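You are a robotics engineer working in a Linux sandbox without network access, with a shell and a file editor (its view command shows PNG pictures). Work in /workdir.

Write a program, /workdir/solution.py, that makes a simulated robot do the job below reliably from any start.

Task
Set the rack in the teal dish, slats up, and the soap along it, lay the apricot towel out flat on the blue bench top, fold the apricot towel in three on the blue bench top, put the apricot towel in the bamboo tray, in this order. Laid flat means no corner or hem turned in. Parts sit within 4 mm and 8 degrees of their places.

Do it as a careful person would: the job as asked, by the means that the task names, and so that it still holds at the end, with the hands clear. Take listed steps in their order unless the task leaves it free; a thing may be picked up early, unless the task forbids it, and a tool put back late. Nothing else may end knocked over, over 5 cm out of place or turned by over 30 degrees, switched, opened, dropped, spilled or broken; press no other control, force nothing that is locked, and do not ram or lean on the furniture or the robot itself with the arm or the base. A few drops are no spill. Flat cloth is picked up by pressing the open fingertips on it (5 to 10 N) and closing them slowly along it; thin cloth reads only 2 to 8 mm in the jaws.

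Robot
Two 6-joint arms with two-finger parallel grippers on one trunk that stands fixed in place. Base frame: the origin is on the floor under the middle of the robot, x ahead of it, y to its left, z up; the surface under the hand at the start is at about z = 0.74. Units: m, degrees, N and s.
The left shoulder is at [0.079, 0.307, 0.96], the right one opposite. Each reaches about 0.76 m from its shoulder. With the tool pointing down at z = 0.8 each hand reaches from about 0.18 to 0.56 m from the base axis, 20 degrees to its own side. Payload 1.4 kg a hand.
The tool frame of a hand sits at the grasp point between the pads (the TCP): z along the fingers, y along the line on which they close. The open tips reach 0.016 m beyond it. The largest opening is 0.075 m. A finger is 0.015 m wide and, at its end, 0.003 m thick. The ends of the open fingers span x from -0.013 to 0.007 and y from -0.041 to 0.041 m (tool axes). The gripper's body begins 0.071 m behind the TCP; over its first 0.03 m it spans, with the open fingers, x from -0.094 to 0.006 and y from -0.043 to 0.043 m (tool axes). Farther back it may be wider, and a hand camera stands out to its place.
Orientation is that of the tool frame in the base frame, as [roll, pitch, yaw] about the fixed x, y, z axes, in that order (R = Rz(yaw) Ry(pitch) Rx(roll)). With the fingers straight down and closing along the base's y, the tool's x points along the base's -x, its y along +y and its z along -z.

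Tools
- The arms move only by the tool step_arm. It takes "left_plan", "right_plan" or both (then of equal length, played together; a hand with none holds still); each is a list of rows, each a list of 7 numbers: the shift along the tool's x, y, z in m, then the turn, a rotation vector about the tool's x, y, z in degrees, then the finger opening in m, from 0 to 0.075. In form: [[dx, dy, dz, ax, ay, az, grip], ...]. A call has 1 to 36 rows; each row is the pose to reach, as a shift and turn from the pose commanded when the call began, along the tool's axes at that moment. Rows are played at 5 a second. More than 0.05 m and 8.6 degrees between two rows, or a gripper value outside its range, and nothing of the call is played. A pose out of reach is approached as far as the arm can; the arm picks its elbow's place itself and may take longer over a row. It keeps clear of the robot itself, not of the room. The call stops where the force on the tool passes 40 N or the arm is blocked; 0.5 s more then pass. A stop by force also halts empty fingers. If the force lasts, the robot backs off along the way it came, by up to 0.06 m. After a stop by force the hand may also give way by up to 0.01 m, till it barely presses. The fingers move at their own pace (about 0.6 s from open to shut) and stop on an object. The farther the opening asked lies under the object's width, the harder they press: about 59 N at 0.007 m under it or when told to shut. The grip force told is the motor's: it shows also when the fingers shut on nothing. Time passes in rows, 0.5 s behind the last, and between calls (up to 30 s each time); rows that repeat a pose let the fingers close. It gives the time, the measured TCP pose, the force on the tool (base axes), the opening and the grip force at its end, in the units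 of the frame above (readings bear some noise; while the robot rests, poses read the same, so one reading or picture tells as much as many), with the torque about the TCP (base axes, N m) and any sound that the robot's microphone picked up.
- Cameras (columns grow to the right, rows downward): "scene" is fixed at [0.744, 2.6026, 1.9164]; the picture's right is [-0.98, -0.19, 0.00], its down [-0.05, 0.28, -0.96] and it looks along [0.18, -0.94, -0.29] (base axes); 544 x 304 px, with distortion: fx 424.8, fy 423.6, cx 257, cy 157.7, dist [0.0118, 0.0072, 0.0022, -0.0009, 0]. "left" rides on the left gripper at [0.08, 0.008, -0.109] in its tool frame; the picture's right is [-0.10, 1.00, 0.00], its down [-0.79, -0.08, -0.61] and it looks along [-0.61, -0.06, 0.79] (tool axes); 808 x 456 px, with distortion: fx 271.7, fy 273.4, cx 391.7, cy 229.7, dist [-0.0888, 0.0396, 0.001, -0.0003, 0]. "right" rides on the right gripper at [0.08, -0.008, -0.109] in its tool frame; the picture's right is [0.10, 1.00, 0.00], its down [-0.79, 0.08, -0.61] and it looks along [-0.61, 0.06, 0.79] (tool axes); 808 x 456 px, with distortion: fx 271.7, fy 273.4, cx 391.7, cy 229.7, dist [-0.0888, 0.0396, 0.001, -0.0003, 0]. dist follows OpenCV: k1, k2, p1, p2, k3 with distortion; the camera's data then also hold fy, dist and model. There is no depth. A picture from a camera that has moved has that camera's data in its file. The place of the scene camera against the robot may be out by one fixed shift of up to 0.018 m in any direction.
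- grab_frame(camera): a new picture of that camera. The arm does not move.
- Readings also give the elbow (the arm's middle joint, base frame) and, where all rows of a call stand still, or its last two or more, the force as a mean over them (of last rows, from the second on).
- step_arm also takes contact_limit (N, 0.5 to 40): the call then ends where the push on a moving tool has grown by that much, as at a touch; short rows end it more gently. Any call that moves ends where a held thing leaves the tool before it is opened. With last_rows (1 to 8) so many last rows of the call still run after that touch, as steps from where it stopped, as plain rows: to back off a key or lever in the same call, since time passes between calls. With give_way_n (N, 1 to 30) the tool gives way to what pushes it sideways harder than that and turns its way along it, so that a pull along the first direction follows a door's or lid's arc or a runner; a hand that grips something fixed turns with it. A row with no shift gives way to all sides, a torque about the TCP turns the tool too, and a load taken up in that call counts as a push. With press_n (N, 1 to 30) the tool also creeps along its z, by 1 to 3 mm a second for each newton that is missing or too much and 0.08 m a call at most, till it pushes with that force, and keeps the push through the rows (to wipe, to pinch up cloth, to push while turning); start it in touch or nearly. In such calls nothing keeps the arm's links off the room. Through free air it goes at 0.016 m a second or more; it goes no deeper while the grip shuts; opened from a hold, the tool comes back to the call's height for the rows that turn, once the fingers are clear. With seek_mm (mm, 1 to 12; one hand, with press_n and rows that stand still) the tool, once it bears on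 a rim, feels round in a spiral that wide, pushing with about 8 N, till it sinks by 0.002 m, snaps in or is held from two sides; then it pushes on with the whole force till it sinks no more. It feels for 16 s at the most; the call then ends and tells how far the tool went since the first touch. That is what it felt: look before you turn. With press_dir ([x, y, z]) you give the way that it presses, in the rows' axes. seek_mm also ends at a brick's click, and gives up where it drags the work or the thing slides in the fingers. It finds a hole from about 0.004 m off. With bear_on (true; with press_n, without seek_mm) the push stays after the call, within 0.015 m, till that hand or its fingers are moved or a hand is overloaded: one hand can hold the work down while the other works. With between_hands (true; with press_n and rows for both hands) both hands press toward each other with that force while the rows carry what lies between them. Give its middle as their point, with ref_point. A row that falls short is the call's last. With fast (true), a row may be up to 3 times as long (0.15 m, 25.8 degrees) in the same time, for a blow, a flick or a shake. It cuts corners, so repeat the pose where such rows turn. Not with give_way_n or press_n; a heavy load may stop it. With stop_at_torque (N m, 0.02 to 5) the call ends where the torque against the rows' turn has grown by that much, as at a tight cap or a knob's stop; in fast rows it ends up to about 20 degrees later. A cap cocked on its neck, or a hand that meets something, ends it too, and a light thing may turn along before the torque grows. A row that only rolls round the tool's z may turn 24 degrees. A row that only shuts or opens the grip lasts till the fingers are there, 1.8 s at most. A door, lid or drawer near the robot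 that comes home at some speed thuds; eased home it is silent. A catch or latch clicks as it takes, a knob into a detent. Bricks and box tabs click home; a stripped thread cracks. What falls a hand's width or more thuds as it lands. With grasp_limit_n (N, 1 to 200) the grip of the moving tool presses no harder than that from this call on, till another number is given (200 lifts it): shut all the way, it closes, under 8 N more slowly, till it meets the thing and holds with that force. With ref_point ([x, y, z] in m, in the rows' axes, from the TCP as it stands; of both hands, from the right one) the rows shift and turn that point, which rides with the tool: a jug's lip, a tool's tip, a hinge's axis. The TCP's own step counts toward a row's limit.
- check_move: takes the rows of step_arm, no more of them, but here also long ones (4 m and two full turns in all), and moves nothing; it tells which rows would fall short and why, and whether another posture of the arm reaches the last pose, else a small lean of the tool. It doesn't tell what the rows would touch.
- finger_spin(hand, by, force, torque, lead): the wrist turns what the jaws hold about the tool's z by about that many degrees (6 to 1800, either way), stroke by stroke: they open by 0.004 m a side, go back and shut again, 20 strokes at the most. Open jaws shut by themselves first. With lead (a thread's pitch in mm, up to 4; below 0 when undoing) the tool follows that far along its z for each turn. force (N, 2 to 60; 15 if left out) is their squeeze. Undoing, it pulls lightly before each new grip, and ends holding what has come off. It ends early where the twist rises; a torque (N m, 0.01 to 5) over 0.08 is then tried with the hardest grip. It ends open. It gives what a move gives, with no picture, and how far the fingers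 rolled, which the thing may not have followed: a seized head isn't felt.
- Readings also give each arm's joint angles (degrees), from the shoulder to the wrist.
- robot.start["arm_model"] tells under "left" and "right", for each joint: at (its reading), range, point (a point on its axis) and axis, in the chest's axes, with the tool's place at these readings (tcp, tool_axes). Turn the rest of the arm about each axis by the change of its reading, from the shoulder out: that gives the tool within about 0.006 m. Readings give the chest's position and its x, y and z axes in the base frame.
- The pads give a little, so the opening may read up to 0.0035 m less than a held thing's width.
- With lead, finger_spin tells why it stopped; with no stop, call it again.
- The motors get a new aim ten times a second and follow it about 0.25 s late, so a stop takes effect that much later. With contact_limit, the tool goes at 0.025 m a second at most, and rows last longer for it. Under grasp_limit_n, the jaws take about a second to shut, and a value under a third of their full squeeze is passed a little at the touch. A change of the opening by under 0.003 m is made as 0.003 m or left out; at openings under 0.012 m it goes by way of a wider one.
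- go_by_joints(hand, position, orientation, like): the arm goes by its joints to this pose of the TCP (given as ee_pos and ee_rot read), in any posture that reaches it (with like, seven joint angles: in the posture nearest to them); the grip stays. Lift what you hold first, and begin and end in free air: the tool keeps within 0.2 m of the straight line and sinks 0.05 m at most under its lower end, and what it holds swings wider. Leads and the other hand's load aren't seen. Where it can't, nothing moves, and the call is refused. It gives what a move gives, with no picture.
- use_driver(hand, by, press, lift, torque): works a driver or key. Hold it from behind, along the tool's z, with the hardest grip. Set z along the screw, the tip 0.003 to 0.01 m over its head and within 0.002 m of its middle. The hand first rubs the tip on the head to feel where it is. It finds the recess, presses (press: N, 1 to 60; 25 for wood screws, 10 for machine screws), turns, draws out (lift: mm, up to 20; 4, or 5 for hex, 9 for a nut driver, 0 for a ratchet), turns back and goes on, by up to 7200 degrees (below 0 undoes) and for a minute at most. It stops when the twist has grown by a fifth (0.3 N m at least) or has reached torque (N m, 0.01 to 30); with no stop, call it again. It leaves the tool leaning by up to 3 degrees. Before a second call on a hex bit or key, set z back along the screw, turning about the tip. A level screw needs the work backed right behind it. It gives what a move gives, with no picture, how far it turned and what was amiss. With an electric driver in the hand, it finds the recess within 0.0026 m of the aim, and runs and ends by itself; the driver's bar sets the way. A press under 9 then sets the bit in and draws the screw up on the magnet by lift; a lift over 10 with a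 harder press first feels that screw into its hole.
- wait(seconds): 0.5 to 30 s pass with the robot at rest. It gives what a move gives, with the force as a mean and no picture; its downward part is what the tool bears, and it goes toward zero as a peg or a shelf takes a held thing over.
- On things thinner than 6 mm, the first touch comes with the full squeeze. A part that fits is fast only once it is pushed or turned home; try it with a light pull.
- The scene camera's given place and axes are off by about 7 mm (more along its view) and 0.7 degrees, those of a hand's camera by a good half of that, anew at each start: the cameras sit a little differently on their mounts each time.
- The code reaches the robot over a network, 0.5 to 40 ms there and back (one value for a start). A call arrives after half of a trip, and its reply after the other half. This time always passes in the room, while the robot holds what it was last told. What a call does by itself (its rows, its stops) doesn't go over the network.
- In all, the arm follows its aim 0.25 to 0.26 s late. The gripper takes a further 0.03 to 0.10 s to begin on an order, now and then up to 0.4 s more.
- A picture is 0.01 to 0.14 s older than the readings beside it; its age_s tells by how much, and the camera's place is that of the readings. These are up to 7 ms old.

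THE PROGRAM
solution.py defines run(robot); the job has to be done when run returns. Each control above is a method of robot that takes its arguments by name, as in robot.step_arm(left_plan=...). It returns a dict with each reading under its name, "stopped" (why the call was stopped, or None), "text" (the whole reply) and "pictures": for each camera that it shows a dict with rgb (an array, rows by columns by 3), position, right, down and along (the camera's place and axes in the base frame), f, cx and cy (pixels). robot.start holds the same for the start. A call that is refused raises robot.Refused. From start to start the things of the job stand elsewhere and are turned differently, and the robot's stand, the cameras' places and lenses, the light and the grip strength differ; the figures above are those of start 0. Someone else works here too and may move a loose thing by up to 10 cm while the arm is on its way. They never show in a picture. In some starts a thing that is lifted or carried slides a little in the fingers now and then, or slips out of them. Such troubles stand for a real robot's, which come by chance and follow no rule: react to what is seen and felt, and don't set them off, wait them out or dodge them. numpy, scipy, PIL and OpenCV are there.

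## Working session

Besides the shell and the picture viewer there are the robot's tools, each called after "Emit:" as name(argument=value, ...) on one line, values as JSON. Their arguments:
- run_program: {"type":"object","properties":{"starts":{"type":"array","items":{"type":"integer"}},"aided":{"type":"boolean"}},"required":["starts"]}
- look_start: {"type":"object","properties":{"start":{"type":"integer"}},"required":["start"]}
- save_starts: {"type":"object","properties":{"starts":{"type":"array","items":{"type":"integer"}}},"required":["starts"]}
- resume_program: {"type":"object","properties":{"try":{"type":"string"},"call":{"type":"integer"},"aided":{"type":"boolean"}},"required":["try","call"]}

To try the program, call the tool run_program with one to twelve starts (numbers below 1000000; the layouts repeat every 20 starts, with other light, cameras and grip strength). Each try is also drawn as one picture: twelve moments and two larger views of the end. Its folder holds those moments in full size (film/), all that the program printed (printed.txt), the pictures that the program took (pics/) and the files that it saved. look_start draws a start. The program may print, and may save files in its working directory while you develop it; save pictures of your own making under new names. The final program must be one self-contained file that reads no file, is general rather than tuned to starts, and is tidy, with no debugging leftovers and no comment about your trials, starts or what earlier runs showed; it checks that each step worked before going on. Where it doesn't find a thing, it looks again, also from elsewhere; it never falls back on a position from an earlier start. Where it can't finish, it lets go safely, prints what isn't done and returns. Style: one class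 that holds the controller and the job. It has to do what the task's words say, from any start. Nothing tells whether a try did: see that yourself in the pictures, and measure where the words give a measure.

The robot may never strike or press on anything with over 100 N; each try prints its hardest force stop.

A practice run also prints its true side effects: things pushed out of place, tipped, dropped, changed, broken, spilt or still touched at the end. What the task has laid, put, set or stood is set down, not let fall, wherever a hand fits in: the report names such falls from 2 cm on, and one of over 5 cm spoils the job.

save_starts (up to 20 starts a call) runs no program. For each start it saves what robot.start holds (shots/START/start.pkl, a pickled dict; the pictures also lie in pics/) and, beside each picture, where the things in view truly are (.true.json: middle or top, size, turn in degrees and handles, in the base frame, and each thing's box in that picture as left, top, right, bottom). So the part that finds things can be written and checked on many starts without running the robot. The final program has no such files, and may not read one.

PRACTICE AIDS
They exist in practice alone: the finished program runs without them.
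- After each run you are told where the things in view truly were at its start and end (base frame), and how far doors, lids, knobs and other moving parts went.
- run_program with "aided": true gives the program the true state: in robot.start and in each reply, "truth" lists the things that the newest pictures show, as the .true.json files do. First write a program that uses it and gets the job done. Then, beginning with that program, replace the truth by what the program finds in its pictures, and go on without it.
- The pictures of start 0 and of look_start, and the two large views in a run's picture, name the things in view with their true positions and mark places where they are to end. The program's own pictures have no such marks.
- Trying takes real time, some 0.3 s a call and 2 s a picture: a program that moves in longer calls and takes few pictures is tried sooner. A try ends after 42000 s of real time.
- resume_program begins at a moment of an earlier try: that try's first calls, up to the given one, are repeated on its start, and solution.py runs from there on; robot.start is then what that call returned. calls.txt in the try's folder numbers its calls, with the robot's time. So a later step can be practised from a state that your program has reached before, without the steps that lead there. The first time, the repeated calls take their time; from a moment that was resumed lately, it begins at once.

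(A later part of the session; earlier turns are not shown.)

```bash
cd /workdir/dev; cat part0_head.py part1_motion.py
```

```text
"""Soap dish and guest towel job for a robot with two soft arms and hand cameras.

The arms' readings are some degrees and millimetres off, so every picture is also used to
refine a model of each arm and its camera against the bench's edges and the things on it.
All poses in the job are true poses in the base frame; the model turns them into readings.
"""
from types import SimpleNamespace

import cv2
import numpy as np
from scipy.linalg import block_diag
from scipy.spatial.transform import Rotation

HANDS = ("left", "right")
SIDE = {"left": 1, "right": -1}
OTHER = {"left": "right", "right": "left"}

STEPS = ("the rack in the dish", "the soap on the rack", "the towel laid flat", "the towel folded", "the towel in the tray")
PATIENCE = 2600.0  # seconds after which the towel is not laid out anew

# The robot (m, degrees).
SHOULDER = {hand: np.array([0.06, 0.3 * SIDE[hand], 0.96]) for hand in HANDS}
UPPER_ARM, FOREARM, WRIST_DROP, SHOULDER_OUT = 0.264, (0.245, 0.06), 0.074, 0.02
WRIST_TO_TCP = np.array([-0.044, 0.0, -0.1663])
JOINT_LOW = np.array([-148.0, -88.0, 2.0, -88.0, 2.0, -118.0])
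JOINT_HIGH = np.array([173.0, 118.0, 175.0, 88.0, 178.0, 118.0])
FRICTION = np.array([0.26, 0.72, 0.35, 0.2, 0.42, 0.31])  # how far each joint trails its aim
FULL_STRETCH, LEAST_BEND = 0.512, 27.0
DOWN = np.diag([-1.0, 1.0, -1.0])
TIP = np.array([-0.002, 0.0, 0.016])  # middle of the fingertips in the tool frame
FINGER = np.array([[0.007, 0.0, 0.016], [-0.013, 0.0, 0.016], [-0.06, 0.0, -0.06], [0.007, 0.03, -0.06]])
GRIPPER_BODY = np.array([[x, y, -0.064] for x in (-0.094, 0.006) for y in (-0.06, 0.06)])
CAMERA_BODY = np.array([0.087, 0.0, -0.118])
OPEN = 0.075

# The things: length, width, height (m).
TOP = 0.74
SIZE = {"bench": (0.69, 1.186, 0.036), "dish": (0.104, 0.064, 0.016), "rack": (0.09, 0.05, 0.022),
        "soap": (0.07, 0.044, 0.024), "tray": (0.329, 0.209, 0.02), "basket": (0.2, 0.2, 0.035)}
TOWEL = (0.45, 0.26)
CELL = 0.002  # the grain of charts of the bench
STANDING = {"dish": 0.052, "tray": 0.02, "basket": 0.036}  # heights of what the towel has to keep off
HANG = {hand: np.array([0.52, 0.03 * SIDE[hand]]) for hand in HANDS}  # where each hand lets the towel hang
HANG_HEIGHT = 0.635
SIDEWAYS = {hand: -98.0 * SIDE[hand] for hand in HANDS}  # the roll at which cloth leaves the jaws toward the other hand
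GRASP_HEIGHT, CARRY_HEIGHT = 0.0143, 0.042  # fingertips over a part's underside; a carried part over the bench
SEAT = {"rack": 0.004, "soap": 0.026}  # height of each part's underside when it is in its place
RIM_CLEAR = 0.0203  # how high the fingertips stay, so as not to get wedged in the dish
SEATED = {"rack": 0.0018, "soap": 0.0022}  # how far off a part may be seen, so as to be well within its limit

# What is estimated: for each arm six joint offsets (degrees), the camera's shift (mm) and turn
# (degrees) on its mount, its lens scale (%) and centre (px); for each thing x, y (mm) and turn.
SLOT = {"left": slice(0, 15), "right": slice(15, 30), "bench": slice(30, 33), "dish": slice(33, 36),
        "tray": slice(36, 39), "rack": slice(39, 42), "soap": slice(42, 45), "basket": slice(45, 48)}
SLOTS = 48
ARM_SPREAD = [0.9, 0.9, 0.9, 2.4, 1.5, 1.3, 2.8, 2.8, 2.8, 0.3, 0.3, 0.3, 1.2, 2.0, 2.0]
EDGE_NOISE = {"bench": 8.0, "tray": 8.0, "basket": 12.0, "dish": 3.5, "rack": 3.5, "soap": 3.5}  # px
JOINT_PLAY = np.array([0.2, 0.2, 0.2, 0.45, 0.5, 0.45])


def rot(axis, degrees):
    """Rotation matrix about the base's x (0), y (1) or z (2)."""
    c, s = np.cos(np.radians(degrees)), np.sin(np.radians(degrees))
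    i, j = (axis + 1) % 3, (axis + 2) % 3
    m = np.eye(3)
    m[i, i], m[i, j], m[j, i], m[j, j] = c, -s, s, c
    return m


def turn(vector):
    """Rotation matrix of a rotation vector in degrees."""
    return cv2.Rodrigues(np.radians(np.asarray(vector, float)))[0]


def turn_of(matrix):
    """Rotation vector in degrees of a rotation matrix."""
    return Rotation.from_matrix(matrix).as_rotvec(degrees=True)


def unit(v):
    return np.asarray(v, float) / (np.linalg.norm(v) + 1e-12)


def heading(v):
    return float(np.degrees(np.arctan2(v[1], v[0])))


def wrap(degrees, period=360.0):
    return (degrees + period / 2) % period - period / 2


def at(point, height):
    """The point's x and y at a height over the bench top."""
    return np.array([point[0], point[1], TOP + height])


def facing(yaw, tilt=0.0, toward=None):
    """Tool orientation: camera looking along yaw, fingers leaning by tilt toward a heading."""
    toward = yaw if toward is None else toward
    return rot(2, toward) @ rot(1, -tilt) @ rot(2, yaw - toward) @ DOWN


def rounded(length, width, radius, z):
    """Points round a rectangle with rounded corners."""
    a = np.radians(np.arange(4)[:, None] * 90 + np.arange(0, 91, 30))
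    x = np.array([[1], [-1], [-1], [1]]) * (length / 2 - radius) + radius * np.cos(a)
    y = np.array([[1], [1], [-1], [-1]]) * (width / 2 - radius) + radius * np.sin(a)
    return np.c_[x.ravel(), y.ravel(), np.full(x.size, z)]


def block(length, width, low, high):
    return np.array([[i * length / 2, j * width / 2, z] for i in (-1, 1) for j in (-1, 1) for z in (low, high)])


# Points that span each thing's outline, from the middle of its underside (the bench: of its top).
SHAPE = {
    "bench": block(*SIZE["bench"][:2], -SIZE["bench"][2], 0.0),
    "dish": np.vstack([rounded(0.1041, 0.0641, 0.01, 0.014), rounded(0.1019, 0.0606, 0.0085, 0.0034)]),
    "rack": np.vstack([block(0.0892, 0.0496, 0.017, 0.022), block(0.077, 0.042, 0.0, 0.017)]),
    "soap": np.vstack([rounded(0.0696 - 2 * k, 0.0438 - 2 * k, 0.0074 - k, z) for k, dz in
                       ((0.0, 0.007), (0.001, 0.0035), (0.0035, 0.001), (0.0065, 0.0)) for z in (dz, 0.024 - dz)]),
    "basket": np.vstack([rounded(0.2, 0.2, 0.016, z) for z in (0.0, 0.035)]),
    "tray": np.vstack([rounded(0.329, 0.209, 0.012, 0.02), rounded(0.321, 0.201, 0.012, 0.0)]),
}


class BenchJob:
    """The controller, the vision and the job."""

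    def __init__(self, robot):
        self.robot = robot
        self.reading = dict(robot.start)
        self.grip = {hand: OPEN for hand in HANDS}
        self.mount = {}
        for hand in HANDS:
            picture = robot.start["pictures"][hand]
            place, axes = self.read_pose(hand)
            self.mount[hand] = (axes.T @ (picture["position"] - place), axes.T @ self.picture_axes(picture))
        self.state = np.zeros(SLOTS)
        self.covariance = np.diag(np.r_[ARM_SPREAD, ARM_SPREAD, [30.0, 30.0, 0.1], [300.0, 300.0, 90.0] * 5] ** 2)
        self.play = {hand: np.zeros(6) for hand in HANDS}
        self.lead = {hand: np.zeros(6) for hand in HANDS}
        self.bench_colour = {}
        self.found, self.tips_known = set(), set()
        self.on_bench = {"dish", "tray", "basket", "rack", "soap"}
        self.rack_offset = np.zeros(3)
        self.missed_with = None  # the hand that last failed to take a part up
        self.hold = dict.fromkeys(HANDS)  # the towel "anywhere", or a corner that was taken "hanging" or lying "flat"
        self.clamp = dict.fromkeys(HANDS)  # the tool's axes in those of a corner that was taken flat
        self.steps_done = 0

    # ------------------------------------------------------------------ kinematics

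    @staticmethod
    def forward(hand, q):
        """TCP pose at six joint angles."""
        axes = rot(2, -SIDE[hand] * q[0])
        place = SHOULDER[hand] + axes[:, 0] * SHOULDER_OUT
        for angle, link in ((q[1], (0, 0, UPPER_ARM)), (q[2] - 90, (FOREARM[0], 0, FOREARM[1])),
                            (q[3] - 90, (0, 0, -WRIST_DROP))):
            axes = axes @ rot(1, angle)
            place = place + axes @ link
        axes = axes @ rot(0, SIDE[hand] * (q[4] - 90)) @ rot(2, SIDE[hand] * q[5])
        return place + axes @ WRIST_TO_TCP, axes @ DOWN

    @staticmethod
    def inverse(hand, place, axes):
        """Joint angles for a TCP pose, and how far the arm is stretched for it."""
        wrist = place - axes @ DOWN @ WRIST_TO_TCP - SHOULDER[hand]
        swing = heading(wrist)
        local = rot(2, -swing) @ axes @ DOWN
        pitch = np.arctan2(local[0, 2], local[2, 2])
        out = np.hypot(*wrist[:2]) - SHOULDER_OUT + WRIST_DROP * np.sin(pitch)
        up = wrist[2] + WRIST_DROP * np.cos(pitch)
        stretch, forearm = np.hypot(out, up), np.hypot(*FOREARM)
        bend = np.arccos(np.clip((stretch ** 2 - UPPER_ARM ** 2 - forearm ** 2) / (2 * UPPER_ARM * forearm), -1, 1))
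        q2 = np.arctan2(out, up) - np.arctan2(forearm * np.sin(bend), UPPER_ARM + forearm * np.cos(bend))
        q3 = bend + np.arctan2(FOREARM[1], FOREARM[0])
        q5 = np.pi / 2 - SIDE[hand] * np.arcsin(np.clip(local[1, 2], -1, 1))
        q6 = SIDE[hand] * np.arctan2(local[1, 0], local[1, 1])
        return np.r_[-SIDE[hand] * swing, np.degrees([q2, q3, pitch - q2 - q3 + np.pi, q5, q6])], stretch

    def slack(self, hand, place, axes, joints=6):
        """How much room the arm has left at a pose, in degrees or mm; below 0 it is out of reach."""
        q, stretch = self.inverse(hand, place, axes)
        q = q - self.offsets(hand)
        return min(*np.minimum(q - JOINT_LOW, JOINT_HIGH - q)[:joints], (FULL_STRETCH - stretch) * 1000)

    def offsets(self, hand):
        return self.state[SLOT[hand]][:6] + self.play[hand]

    def read_pose(self, hand):
        axes = Rotation.from_euler("xyz", self.reading[hand + "_ee_rot"], degrees=True).as_matrix()
        return np.array(self.reading[hand + "_ee_pos"], float), axes

    def joints(self, hand):
        return self.inverse(hand, *self.read_pose(hand))[0]

    def pose(self, hand):
        """Where the TCP truly is."""
        return self.forward(hand, self.joints(hand) + self.offsets(hand))

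    def tip(self, hand):
        place, axes = self.pose(hand)
        return place + axes @ TIP

    def width(self, hand):
        return self.reading[hand + "_gripper_width"]

    # ------------------------------------------------------------------ motion

    def step(self, **arguments):
        reply = self.robot.step_arm(**arguments)
        self.reading.update(reply)
        return reply["stopped"]

    def between(self, hand, start, end, count):
        """Poses from start to end: in a straight line where the arm can follow that, else by its joints."""
        parts = np.arange(1, count + 1) / count
        line = [start[0] + (end[0] - start[0]) * t for t in parts]
        change = turn_of(end[1] @ start[1].T)
        q0, q1 = self.inverse(hand, *start)[0], self.inverse(hand, *end)[0]
        by_joints = [self.forward(hand, q0 + (q1 - q0) * t) for t in parts]
        least = min(0.0, self.slack(hand, *start), self.slack(hand, *end)) - 1.0
        for way in ([(p, turn(change * t) @ start[1]) for p, t in zip(line, parts)],
                    [(p, pose[1]) for p, pose in zip(line, by_joints)]):
            if all(self.slack(hand, *pose) >= least for pose in way):
                return way
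        return by_joints

    def follow(self, ways, pace=0.04, hold=0, **options):
        """Move hands together through equally many (place, axes, opening) each; None keeps a value."""
        last = {hand: self.pose(hand) for hand in ways}
        rows = {hand: [] for hand in ways}
        for goals in zip(*ways.values()):
            ends = {hand: (last[hand][0] if g[0] is None else np.asarray(g[0], float),
                           last[hand][1] if g[1] is None else g[1]) for hand, g in zip(ways, goals)}
            count = 1
            while True:
                legs = {hand: [last[hand]] + self.between(hand, last[hand], ends[hand], count) for hand in ways}
                excess = max(self.stride(a, b, pace, 7.5) for leg in legs.values() for a, b in zip(leg, leg[1:]))
                if excess <= 1.0 or count > 100:
                    break
                count = max(count + 1, int(np.ceil(count * excess)))
            for hand, goal in zip(ways, goals):
                opening = self.grip[hand] if goal[2] is None else goal[2]
                rows[hand] += [(*pose, opening) for pose in legs[hand][1:]]
                self.grip[hand] = opening
            last = ends
        return self.play_rows({hand: rows[hand] + rows[hand][-1:] * hold for hand in ways}, **options)

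    @staticmethod
    def stride(a, b, length, angle):
        """The step between two poses, as a share of the greatest one allowed."""
        return max(np.linalg.norm(b[0] - a[0]) / length, np.linalg.norm(turn_of(b[1] @ a[1].T)) / angle)

    def play_rows(self, rows, yielding=False, **options):
        """Send rows of true poses, with each joint's aim ahead of the joint by what its friction holds back.

        What else an arm falls short by is made up for in the next call; yielding arms don't pull against each other for it.
        """
        aims, limits = {}, np.array([0.0495, 8.5]) * (3 if options.get("fast") else 1)
        for hand in rows:
            self.free_elbow(hand)
            before, lead = self.joints(hand), self.lead[hand]
            aims[hand] = [(before + lead, rows[hand][0][2])]
            for place, axes, opening in rows[hand]:
                q = self.bent(self.inverse(hand, place, axes)[0] - self.offsets(hand), LEAST_BEND)
                lead = np.clip(lead + 12 * (q - before), -FRICTION, FRICTION)
                aims[hand].append((q + lead, opening))
                before = q
        i = 1
        while i < len(next(iter(aims.values()))):
            if all(self.stride(self.forward(hand, aim[i - 1][0]), self.forward(hand, aim[i][0]), *limits) <= 1
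                   for hand, aim in aims.items()):
                i += 1
            else:
                for aim in aims.values():
                    aim.insert(i, ((aim[i - 1][0] + aim[i][0]) / 2, aim[i][1]))
        for first in range(0, i - 1, 36):
            plans = {}
            for hand, aim in aims.items():
                p0, r0 = self.forward(hand, aim[first][0])
                poses = [(*self.forward(hand, q), opening) for q, opening in aim[first + 1:first + 37]]
                plans[hand + "_plan"] = [[float(v) for v in (*(r0.T @ (p - p0)), *turn_of(r0.T @ r), opening)]
                                         for p, r, opening in poses]
            stopped = self.step(**plans, **options)
            if any(np.linalg.norm(self.forward(hand, aim[:first + 37][-1][0])[0] - self.read_pose(hand)[0]) > 0.04
                   for hand, aim in aims.items()):
                stopped = stopped or "fell short"
            for hand, aim in aims.items():
                self.lead[hand] = np.zeros(6) if stopped else self.lead_left(hand, aim[:first + 37][-1][0], yielding)
            if stopped:
                return stopped
        return None

    @staticmethod
    def bent(q, least):
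        """Joint angles with the elbow bent by that much at least, and the hand turned as before."""
        return q + max(0.0, least - q[2]) * np.array([0, -0.5, 1, -0.5, 0, 0])

    def free_elbow(self, hand):
        """Bend an elbow again that has gone through the straight arm; rows can't do that."""
        if self.reading[hand + "_joint angles"][3] < 16:
            q = self.bent(self.joints(hand), LEAST_BEND + 10)
            place, axes = self.forward(hand, q)
            self.reading.update(self.robot.go_by_joints(
                hand=hand, position=place.tolist(), like=np.insert(q, 2, 0.0).tolist(),
                orientation=Rotation.from_matrix(axes).as_euler("xyz", degrees=True).tolist()))
            self.lead[hand] = np.zeros(6)

    def lead_left(self, hand, aim, yielding):
        """How far an aim is taken to lie ahead of the joints: by their friction, and by the pull of cloth between the hands."""
        place, axes = self.read_pose(hand)
        outward = unit(place - self.read_pose(OTHER[hand])[0])
        held_back = max(0.0, (self.forward(hand, aim)[0] - place) @ outward) if yielding else 0.0
        free = self.inverse(hand, place + held_back * outward, axes)[0]
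        return free - self.joints(hand) + np.clip(aim - free, -FRICTION, FRICTION)

    def move(self, hand, place=None, axes=None, opening=None, **options):
        return self.follow({hand: [(place, axes, opening)]}, **options)

    def settle(self, hand, place, axes, within=0.001, tries=4):
        """Work a hand up to a pose against the joints' friction; its height may be off by twice as much."""
        for attempt in range(tries + 1):
            now = self.pose(hand)
            if np.linalg.norm((now[0] - place) * [1, 1, 0.5]) < within and self.stride(now, (now[0], axes), 1, 1.2) < 1:
                return True
            if attempt < tries:
                self.move(hand, place, axes, pace=0.012)
        return False

    def set_grip(self, hands, opening, rows=2, **options):
        for hand in hands:
            self.grip[hand], self.lead[hand] = opening, np.clip(self.lead[hand], -FRICTION, FRICTION)
        return self.step(**{hand + "_plan": [[0.0] * 6 + [float(opening)]] * rows for hand in hands}, **options)

    def rise(self, hands, height):
        """Lift hands straight up until their tips are at least that high over the bench."""
        ways = {}
        for hand in hands:
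            lack = TOP + height - self.tip(hand)[2]
            if lack > 0.005:
                ways[hand] = [(self.pose(hand)[0] + [0, 0, lack], None, None)]
        if ways:
            self.follow(ways)

    @staticmethod
    def rest_pose(hand):
        return np.array([0.27, 0.4 * SIDE[hand], 0.98]), facing(0.0)
```

```bash
cd /workdir/dev; cat part4_cloth.py part5_clothsight.py
```

```text
    # ------------------------------------------------------------------ handling cloth

    def obstacle_height(self, point, margin):
        """Height of what stands on the bench within a margin of a point; of the basket and the tray, their rims."""
        gaps = {name: self.distance(name, point) for name in STANDING}
        return max(STANDING[name] * (gap < margin and (name == "dish" or gap > -margin - 0.005)) for name, gap in gaps.items())

    def can_be(self, hand, place, axes):
        """Whether the arm reaches a TCP pose with its camera clear of the bench and what stands on it."""
        camera = place + axes @ CAMERA_BODY
        return self.slack(hand, place, axes) > 3 and camera[2] - TOP - self.obstacle_height(camera, 0.035) > 0.033

    def pinch_pose(self, hand, tip, along=None):
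        """The easiest TCP pose with both fingertips level at a point, closing along a heading if it can."""
        radial, best = heading(tip - SHOULDER[hand]), (np.inf, None)
        for swing in sorted(np.arange(-90, 91, 7.5), key=abs):
            cost = 0.2 * abs(swing) + (0.0 if along is None else abs(wrap(radial + swing + 90 - along, 180)))
            for tilt in np.arange(0, min(43, best[0] - cost), 3):
                axes = facing(radial + swing, tilt)
                place = tip - axes @ TIP
                if all(self.slack(hand, place + [0, 0, up], axes) > 3 for up in (0.0, 0.04)):
                    if self.can_be(hand, place, axes):
                        best = cost + tilt, (place, axes)
                    break
        return best[1]

    def air_pose(self, hand, tip, least=0.0, roll=0.0, lean=0.0):
        """TCP pose with the fingertips at a point, tilted outward by least or by as much as the reach needs."""
        best, tilt = None, least
        while tilt < 104:
            axes = rot(2, heading(tip - SHOULDER[hand])) @ rot(1, -tilt) @ rot(0, lean) @ rot(2, roll) @ DOWN
            room = self.slack(hand, tip - axes @ TIP, axes, joints=5)
            if best is None or room > best[0]:
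                best = room, tip - axes @ TIP, axes
            if room > 10:
                break
            tilt += np.clip((10 - room) / 4, 0.4, 6.0)
        return best[1:]

    @staticmethod
    def attitude(hand, place, axes):
        """The tilt, roll and lean of a TCP pose, as air_pose takes them."""
        local = rot(2, -heading(place + axes @ TIP - SHOULDER[hand])) @ axes @ DOWN
        pitch, lean, roll = Rotation.from_matrix(local).as_euler("YXZ", degrees=True)
        return np.array([-pitch, roll, lean])

    def sweep(self, paths, attitudes, speed=0.15):
        """Lead one or both hands' fingertips along equally many points each, starting and ending gently."""
        lines = {hand: np.array([self.tip(hand), *path]) for hand, path in paths.items()}
        legs = np.max([np.linalg.norm(np.diff(line, axis=0), axis=1) for line in lines.values()], 0)
        marks = np.r_[0, np.cumsum(legs + 1e-6)]
        changes = {hand: (self.attitude(hand, *self.pose(hand)), np.array(attitudes[hand], float)) for hand in paths}
        count = int(max(marks[-1] / speed * 5, *(np.abs(b - a).max() / 7 for a, b in changes.values()))) + 5
        pace = np.minimum(1.0, np.minimum(np.arange(count) + 0.5, np.arange(count)[::-1] + 0.5) / 5)
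        along = np.cumsum(pace) / pace.sum() * marks[-1]
        rows = {}
        for hand, line in lines.items():
            tips = np.stack([np.interp(along, marks, line[:, k]) for k in range(3)], 1)
            start, end = changes[hand]
            rows[hand] = [(*self.air_pose(hand, tip, *(start + (end - start) * part)), self.grip[hand])
                          for tip, part in zip(tips, np.minimum(1.0, along / min(marks[-1], 0.4)))]
        return self.play_rows(rows, yielding=all(self.hold.values()))

    def press(self, hand, openings, force, slide):
        """Press the fingertips down while they go through these openings and slide by a shift along the bench."""
        axes = self.pose(hand)[1]
        plan = [[float(v) for v in (*(axes.T @ slide * (i + 1) / len(openings)), 0, 0, 0, opening)] for i, opening in enumerate(openings)]
        if self.step(**{hand + "_plan": plan}, press_n=force, press_dir=[float(v) for v in -axes[2]], grasp_limit_n=200):
            self.set_grip([hand], openings[-1])
        self.grip[hand], self.lead[hand] = float(openings[-1]), np.zeros(6)

    def pinch(self, hand, place, axes, opening=0.05, force=7, pile=0.006, slide=0.0):
        """Pinch up cloth that lies up to pile high under a TCP pose, from just above; tells whether it is in the jaws."""
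        self.move(hand, place + [0, 0, pile + 0.004], axes, opening, pace=0.015)
        back = axes[:, 2] * [-1, -1, 0]  # a leaning hand gives the other way as it presses
        for attempt in range(3):
            before = self.tip(hand)[2]
            self.press(hand, [opening] * 8, force, back * (0.0 if attempt else 0.01))
            if self.tip(hand)[2] < max(TOP + min(pile, 0.016) + 0.004, before - 0.003 if attempt else 0.0):
                break
        if self.tip(hand)[2] > TOP + pile + 0.006:
            return False
        self.press(hand, [*np.arange(opening - 0.006, 0.0115, -0.006), 0.0], force, 0.02 * back + slide)
        self.move(hand, self.pose(hand)[0] + [0, 0, 0.035], pace=0.015)
        return self.has_cloth(hand)

    def has_cloth(self, hand):
        return 0.0009 < self.width(hand) < 0.026 and self.grip[hand] == 0.0

    def let_go(self, hands, opening=OPEN):
        """Open hands and draw them up and back out of the cloth; sideways too, where it hung over a hand."""
        self.set_grip(hands, opening, 3)
        paths, attitudes = {}, {}
        for hand in hands:
            place, axes = self.pose(hand)
            aside = np.zeros(3) if self.hold[hand] in ("flat", None) else axes[:, 0] * [0, 0.06, 0]
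            clear = self.tip(hand) + aside - 0.025 * axes[:, 2] + [0, 0, 0.025]
            paths[hand], attitudes[hand] = [clear, clear + [-0.03, 0.015 * SIDE[hand], 0.05]], self.attitude(hand, place, axes)
            self.hold[hand] = None
        self.sweep(paths, attitudes, 0.13)

    def take_from_basket(self):
        """Pinch the towel up out of its basket, off its middle so that one corner will hang lowest."""
        hand = "right"
        if "basket" not in self.found:
            self.find("basket", hand)
        self.park([OTHER[hand]])
        for attempt in range(8):
            place, axes = self.thing("basket")
            ways = sorted((axes @ [i, j, 0] for i in (-1, 1) for j in (-1, 1)),
                          key=lambda way: way[0] - 2 * way[1])
            way = ways[attempt // 2]
            pose = self.pinch_pose(hand, place + 0.035 * way, heading(way) + 90)
            if pose is None:
                continue
            self.rise([hand], 0.1)
            self.follow({hand: [(pose[0] + [0, 0, up], pose[1], 0.052) for up in (0.11, 0.07)]}, hold=1)
            self.look(hand)
            if np.linalg.norm(self.thing("basket")[0] - place) > 0.012:
                continue
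            if self.pinch(hand, *pose, 0.052, pile=0.024):
                self.hold[hand] = "anywhere"
                self.on_bench.discard("basket")
                self.sweep({hand: [at(self.tip(hand), 0.08), at(place, 0.2), at(place, 0.47), at(HANG[hand], HANG_HEIGHT)]},
                           {hand: (0, SIDEWAYS[hand], 0)}, 0.16)
                return
            self.set_grip([hand], OPEN)

    def lowest_end(self, view, hung, near):
        """How the lowest end of a towel that hangs from a point shows, taken to lie as far off as the point near.

        Gives the ray to its tip, and the width and middle of its lowest few centimetres.
        """
        mask = cv2.morphologyEx(view.mask["towel"].astype(np.uint8), cv2.MORPH_OPEN, np.ones((2, 2), np.uint8))
        contours = [c[:, 0] for c in cv2.findContours(mask, cv2.RETR_EXTERNAL, cv2.CHAIN_APPROX_NONE)[0]
                    if cv2.contourArea(c) > 150]
        if not contours:
            return None
        ways = (self.rays(view, np.vstack(contours)) * view.scale + view.shift) @ view.axes.T
        ahead = unit((near - view.place) * [1, 1, 0])
        points = view.place + ways * ((near - view.place) @ ahead / np.maximum(ways @ ahead, 1e-3))[:, None]
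        points = points[(np.linalg.norm((points - hung)[:, :2], axis=1) < 0.16) & (np.abs(hung[2] - points[:, 2] - 0.36) < 0.2)]
        if len(points) < 30:
            return None
        tip = points[points[:, 2] < points[:, 2].min() + 0.002].mean(0)
        sideways = np.cross([0, 0, 1], ahead)
        across = (points - tip)[points[:, 2] < tip[2] + 0.04] @ sideways
        across = across[np.abs(across) < 0.07]
        return SimpleNamespace(ray=(view.place, tip), width=np.ptp(across), yaw=heading(tip - view.place),
                               aside=sideways * np.clip((across.min() + across.max()) / 2, -0.02, 0.02))

    @staticmethod
    def crossing(rays):
        """The point nearest to some rays, each through two points, and how far it is from each."""
        across = [np.eye(3) - np.outer(unit(b - a), unit(b - a)) for a, b in rays]
        point = np.linalg.solve(sum(across), sum(m @ a for m, (a, _) in zip(across, rays)))
        return point, np.array([np.linalg.norm(m @ (point - a)) for m, (a, _) in zip(across, rays)])

    def sight_corner(self, hand):
        """Look at the hanging towel's lowest corner from all sides that the hand reaches: (corner, sightings)."""
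        holder = OTHER[hand]
        hung = self.tip(holder)
        radial, corner, sights = heading(hung - SHOULDER[hand]), at(hung, 0.17), []
        self.rise([hand], 0.15)
        for swing in (35, 13, -10, -32, -55):
            yaw = radial + swing * SIDE[hand]
            back, tilt = (0.14, 62) if sights else (0.17, 52)
            middle = at((corner + hung) / 2, np.clip(corner[2] - TOP, 0.09, 0.3) + 0.06)
            if self.move(hand, middle - back * rot(2, yaw)[:, 0], facing(yaw, tilt), OPEN, hold=1):
                break
            sight = self.lowest_end(self.look(hand), hung, corner)
            while not sights and self.has_cloth(holder):
                drop = min(0.1 if sight is None else sight.ray[1][2] - TOP - 0.18, hung[2] - TOP - 0.42)
                if drop < 0.07:
                    break
                self.sweep({holder: [hung - [0, 0, drop]]}, {holder: self.attitude(holder, *self.pose(holder))}, 0.1)
                hung = self.tip(holder)
                sight = self.lowest_end(self.look(hand), hung, corner)
            if not self.has_cloth(holder):
                return None, []
            if sight:
                sights.append(sight)
                corner = self.crossing([s.ray for s in sights[-3:]])[0] if len(sights) > 1 else sight.ray[1]
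                if np.linalg.norm((corner - hung)[:2]) > 0.15:
                    corner = sight.ray[1]
        if len(sights) < 3:
            return None, []
        while True:
            corner, misses = self.crossing([s.ray for s in sights])
            if misses.max() < 0.01 or len(sights) == 3:
                return corner, sorted(sights, key=lambda sight: sight.width)
            del sights[misses.argmax()]

    def take_lowest(self, hand):
        """Take the lowest corner of the towel that hangs from the other hand, as nearly edge on as can be."""
        corner, sights = self.sight_corner(hand)
        for attempt, sight in enumerate(sights[:3]):
            yaw, hung = sight.yaw, self.tip(OTHER[hand])
            ahead = rot(2, yaw)[:, 0]
            axes = next((a for a in (facing(yaw, tilt) for tilt in (85, 78, 72, 66, 58))
                         if all(self.can_be(hand, corner + [0, 0, 0.015] - back * ahead, a) for back in (0.0, 0.045, 0.09))), None)
            if axes is None or corner[2] < TOP + 0.075:
                continue
            now = self.pose(hand)[0]
            ring = [corner + [0, 0, 0.06] - 0.14 * rot(2, a)[:, 0] for a in np.linspace(heading(corner - now), yaw, 4)[1:]]
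            self.follow({hand: [(p, facing(heading(corner - p), 66), OPEN) for p in ring]
                        + [(corner + [0, 0, 0.015] - 0.09 * ahead, axes, OPEN)]}, hold=2)
            fresh = self.lowest_end(self.look(hand), hung, corner)
            if fresh is None or np.linalg.norm(fresh.ray[1] - corner) > 0.08 or fresh.ray[1][2] < TOP + 0.07:
                continue
            goal = fresh.ray[1] + fresh.aside + [0, 0, 0.015] + 0.004 * ahead
            self.note("fresh", fresh.ray[1], round(yaw), round(fresh.width, 3))
            self.follow({hand: [(goal - 0.06 * ahead, axes, None), (goal, axes, None)]}, pace=0.02, hold=1)
            self.set_grip([hand], 0.0, 4, grasp_limit_n=200)
            if self.has_cloth(hand) and self.width(hand) < (0.008 if attempt else 0.0055):
                self.hold[hand] = "hanging"
                return True
            self.set_grip([hand], OPEN, 2)
            self.move(hand, goal - 0.1 * ahead, axes, pace=0.025)
        return False

    # ------------------------------------------------------------------ seeing the towel on the bench

    def views_of(self, points, back=0.08, height=0.17, tilt=32.0, sideways=False):
        """For each hand a picture of the bench around a point, from behind it or from the hand's side."""
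        self.rise(list(points), min(height, 0.1))
        ways = {}
        for hand, point in points.items():
            out = (point - SHOULDER[hand]) * [1, 1, 0]
            tip = at(SHOULDER[hand] + unit(out) * min(np.linalg.norm(out) - back, 0.755), height)
            ways[hand] = [(*self.air_pose(hand, tip, tilt, SIDEWAYS[hand] * sideways), OPEN)]
        self.follow(ways, hold=1)
        return [self.look(hand) for hand in points]

    def chart(self, views, height=0.003):
        """The bench from above in cells of CELL: where cloth and bare bench show, and the cloth's outlines, largest first."""
        origin = self.thing("bench")[0][:2] - np.array(SIZE["bench"][:2]) / 2
        shape = (np.array(SIZE["bench"][:2]) / CELL).astype(int)
        points = np.c_[origin + np.indices(shape).reshape(2, -1).T * CELL, np.full(shape.prod(), TOP + height)]
        plain = (np.min([self.distance(name, points) for name in STANDING], 0) > 0.015).reshape(shape)
        beside_basket = (self.distance("basket", points) < 0.02).reshape(shape)
        votes, pale_votes = np.zeros((2, *shape))
        orange, whitish = np.zeros((2, *shape), bool)
        for view in views:
            pixels = self.project(view, points).reshape(*shape, 2)
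            r, g, b = np.moveaxis(self.sample(view.relative, pixels), 2, 0)
            inside = ((pixels > 2) & (pixels < np.array(view.relative.shape[1::-1]) - 3)).all(2)
            towel, bright = (inside & (self.sample(view.mask[name].astype(np.float32), pixels) > 0.5)
                             for name in ("towel", "wood or towel"))
            warm = inside & plain & (r > 1.62 * b) & (r > 1.08 * g) & (g > 1.15 * b) & (r > 0.8)
            bare = inside & (r < 1.62 * b) & (b > 0.3) & (b > 0.8 * g) & ~towel
            pale = inside & (r > 1.2 * b) & (g > 1.04 * b) & (b > 0.5)
            weight = np.linalg.norm(points - view.place, axis=1).reshape(shape) ** -3
            votes += ((towel | warm) * 1.0 - bare) * weight
            pale_votes += ((towel | warm | pale) * 1.0 - (bare & ~pale)) * weight
            orange |= towel | (bright & plain)
            whitish |= inside & (r > 1.12 * b) & (b > 0.6)
        cloth = cv2.morphologyEx((votes > 0).astype(np.uint8), cv2.MORPH_OPEN, np.ones((2, 2), np.uint8))
        between = cv2.morphologyEx(cloth, cv2.MORPH_CLOSE, cv2.getStructuringElement(cv2.MORPH_ELLIPSE, (21, 21))) > 0
        stripe = (whitish & between) | ((pale_votes > 0) & plain & (cv2.dilate(cloth, np.ones((9, 9), np.uint8)) > 0))
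        count, labels = cv2.connectedComponents(cloth | stripe)
        share = np.bincount(labels[orange], minlength=count) / np.bincount(labels.ravel())
        cloth = cv2.morphologyEx(((share > 0.15)[labels] & (labels > 0)).astype(np.uint8), cv2.MORPH_CLOSE, np.ones((3, 3), np.uint8))
        contours = sorted(cv2.findContours(cloth, cv2.RETR_EXTERNAL, cv2.CHAIN_APPROX_NONE)[0], key=cv2.contourArea, reverse=True)
        return SimpleNamespace(views=views, origin=origin, cloth=cloth, bare=((votes < 0) | beside_basket) & (cloth == 0),
                               outlines=[origin + c[:, 0, ::-1] * CELL for c in contours if cv2.contourArea(c) * CELL ** 2 > 0.0012])

    @staticmethod
    def cells(chart, layer, points):
        """A layer of a chart at points; False off the chart."""
        index = np.round((np.atleast_2d(points)[:, :2] - chart.origin) / CELL).astype(int)
        inside = ((index >= 0) & (index < layer.shape)).all(1)
        return inside & (layer[tuple(np.where(inside, index.T, 0))] > 0)

    def fit_corner(self, chart, point, inward):
        """The square wedge near a point and a heading that best fits the cloth: (misfit, apex, heading)."""
        leg = np.array([[a, b] for a in np.arange(0.014, 0.05, 0.003) for b in (0.002, 0.005, -0.002, -0.005)])
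        marks = np.vstack([leg, leg[:, ::-1]])
        shifts = (np.indices((13, 13)).reshape(2, -1).T - 6) * CELL
        fits = []
        for way in inward + np.arange(-20, 21, 4):
            points = point + shifts[:, None] + marks @ rot(2, way - 45)[:2, :2].T
            misfit = (self.cells(chart, chart.cloth, points.reshape(-1, 2)).reshape(len(shifts), -1) != (marks.min(1) > 0)).mean(1)
            fits += [(misfit.min(), point + shifts[misfit == misfit.min()].mean(0), way)]
        return min(fits, key=lambda fit: fit[0])

    def corners_in(self, chart, bare=0.5):
        """Square corners of the cloth with that share of bare bench round them: (place, heading into the cloth, shorter leg)."""
        found, steps = [], np.arange(0.0, 0.1, 0.005)[:, None]
        for outline in chart.outlines:
            ring = np.vstack([outline, outline[:1]])
            marks = np.r_[0, np.cumsum(np.linalg.norm(np.diff(ring, axis=0), axis=1))]
            line = np.stack([np.interp(np.arange(0, marks[-1], CELL), marks, ring[:, k]) for k in range(2)], 1)
            ahead, behind = np.roll(line, -15, 0) - line, np.roll(line, 15, 0) - line
            sharp = (ahead * behind).sum(1) / (np.linalg.norm(ahead, axis=1) * np.linalg.norm(behind, axis=1) + 1e-9)
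            for i in np.flatnonzero((sharp > -0.55) & (sharp >= np.max([np.roll(sharp, k) for k in range(-10, 11)], 0))):
                misfit, apex, inward = self.fit_corner(chart, line[i], heading(unit(ahead[i]) + unit(behind[i])))
                u, v = rot(2, inward - 45)[:2, :2].T
                sides = [[apex + steps * a + aside * b for aside in (0.007, -0.009)] for a, b in ((u, v), (v, u))]
                clear = min(self.cells(chart, chart.bare, outside[:8]).mean() for _, outside in sides)
                legs = [np.argmin(np.r_[(self.cells(chart, chart.cloth, inside) & ~self.cells(chart, chart.cloth, outside))[3:], False]) + 3
                        for inside, outside in sides]
                if misfit < 0.15 and clear > bare:
                    found.append((at(apex, 0.0), wrap(inward), min(legs) * 0.005))
        return found

    @staticmethod
    def same_corner(corners, known, within):
        """Of some corners, the one that lies and points most like a known one; None if none does."""
        alike = [c for c in corners if np.linalg.norm(c[0] - known[0]) < within and abs(wrap(c[1] - known[1])) < 45]
        return min(alike, key=lambda c: np.linalg.norm(c[0] - known[0]), default=None)

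    def edge_near(self, chart, point, outward, on_bench=True):
        """Where the cloth ends, on the line through a point; None if that doesn't show."""
        steps, ends = np.arange(-0.06, 0.06, CELL), []
        for aside in np.arange(-0.04, 0.041, 0.005):
            line = point + aside * np.cross([0, 0, 1], outward) + steps[:, None] * outward
            cloth = np.flatnonzero(self.cells(chart, chart.cloth, line))
            if len(cloth) > 3 and (not on_bench or self.cells(chart, chart.bare, line)[cloth[-1]:cloth[-1] + 5].any()):
                ends.append(steps[cloth[-1]] + CELL / 2)
        return point + np.median(ends) * outward if len(ends) > 3 else None

    @staticmethod
    def measure(chart):
        """The largest piece of cloth in a chart: its span from left to right and its depth, and how true its corners are."""
        if not chart.outlines:
            return None
        outline = chart.outlines[0].astype(np.float32)
        ahead, across, _ = rot(2, wrap(cv2.minAreaRect(outline)[2], 90)).T
        local = outline @ np.array([ahead, across])[:, :2].T
        corners = {(i, j): at(outline[(local @ [i, j]).argmax()], 0.0) for i in (-1, 1) for j in (-1, 1)}
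        low, high = np.percentile(local, [8, 92], axis=0)
        return SimpleNamespace(chart=chart, ahead=ahead, across=across, corners=corners, area=cv2.contourArea(outline),
                               middle=at(np.array([ahead, across]).T @ (low + high) / 2, 0.0),
                               depth=high[0] - low[0], span=high[1] - low[1], extent=np.ptp(local, axis=0),
                               diagonal=min(np.linalg.norm(corners[1, j] - corners[-1, -j]) for j in (-1, 1)))

    def inspect(self, middle, depth, height=0.003):
        """Measure the towel round a point with both hands' cameras: from behind, and from its sides.

        A far corner that is curled under stands up, and from behind it looks as if it lay flat.
        """
        views = self.views_of({hand: middle + [-0.07, 0.16 * SIDE[hand], 0.0] for hand in HANDS}, 0.14, 0.3, 22)
        self.note("inspect0", self.measure(self.chart(views, height)))
        views += self.views_of({hand: middle + [0.3 * depth, 0.2 * SIDE[hand], 0.0] for hand in HANDS}, 0.0, 0.22, 30, True)
        towel = self.measure(self.chart(views, height))
        self.note("inspect", towel)
        return towel
```

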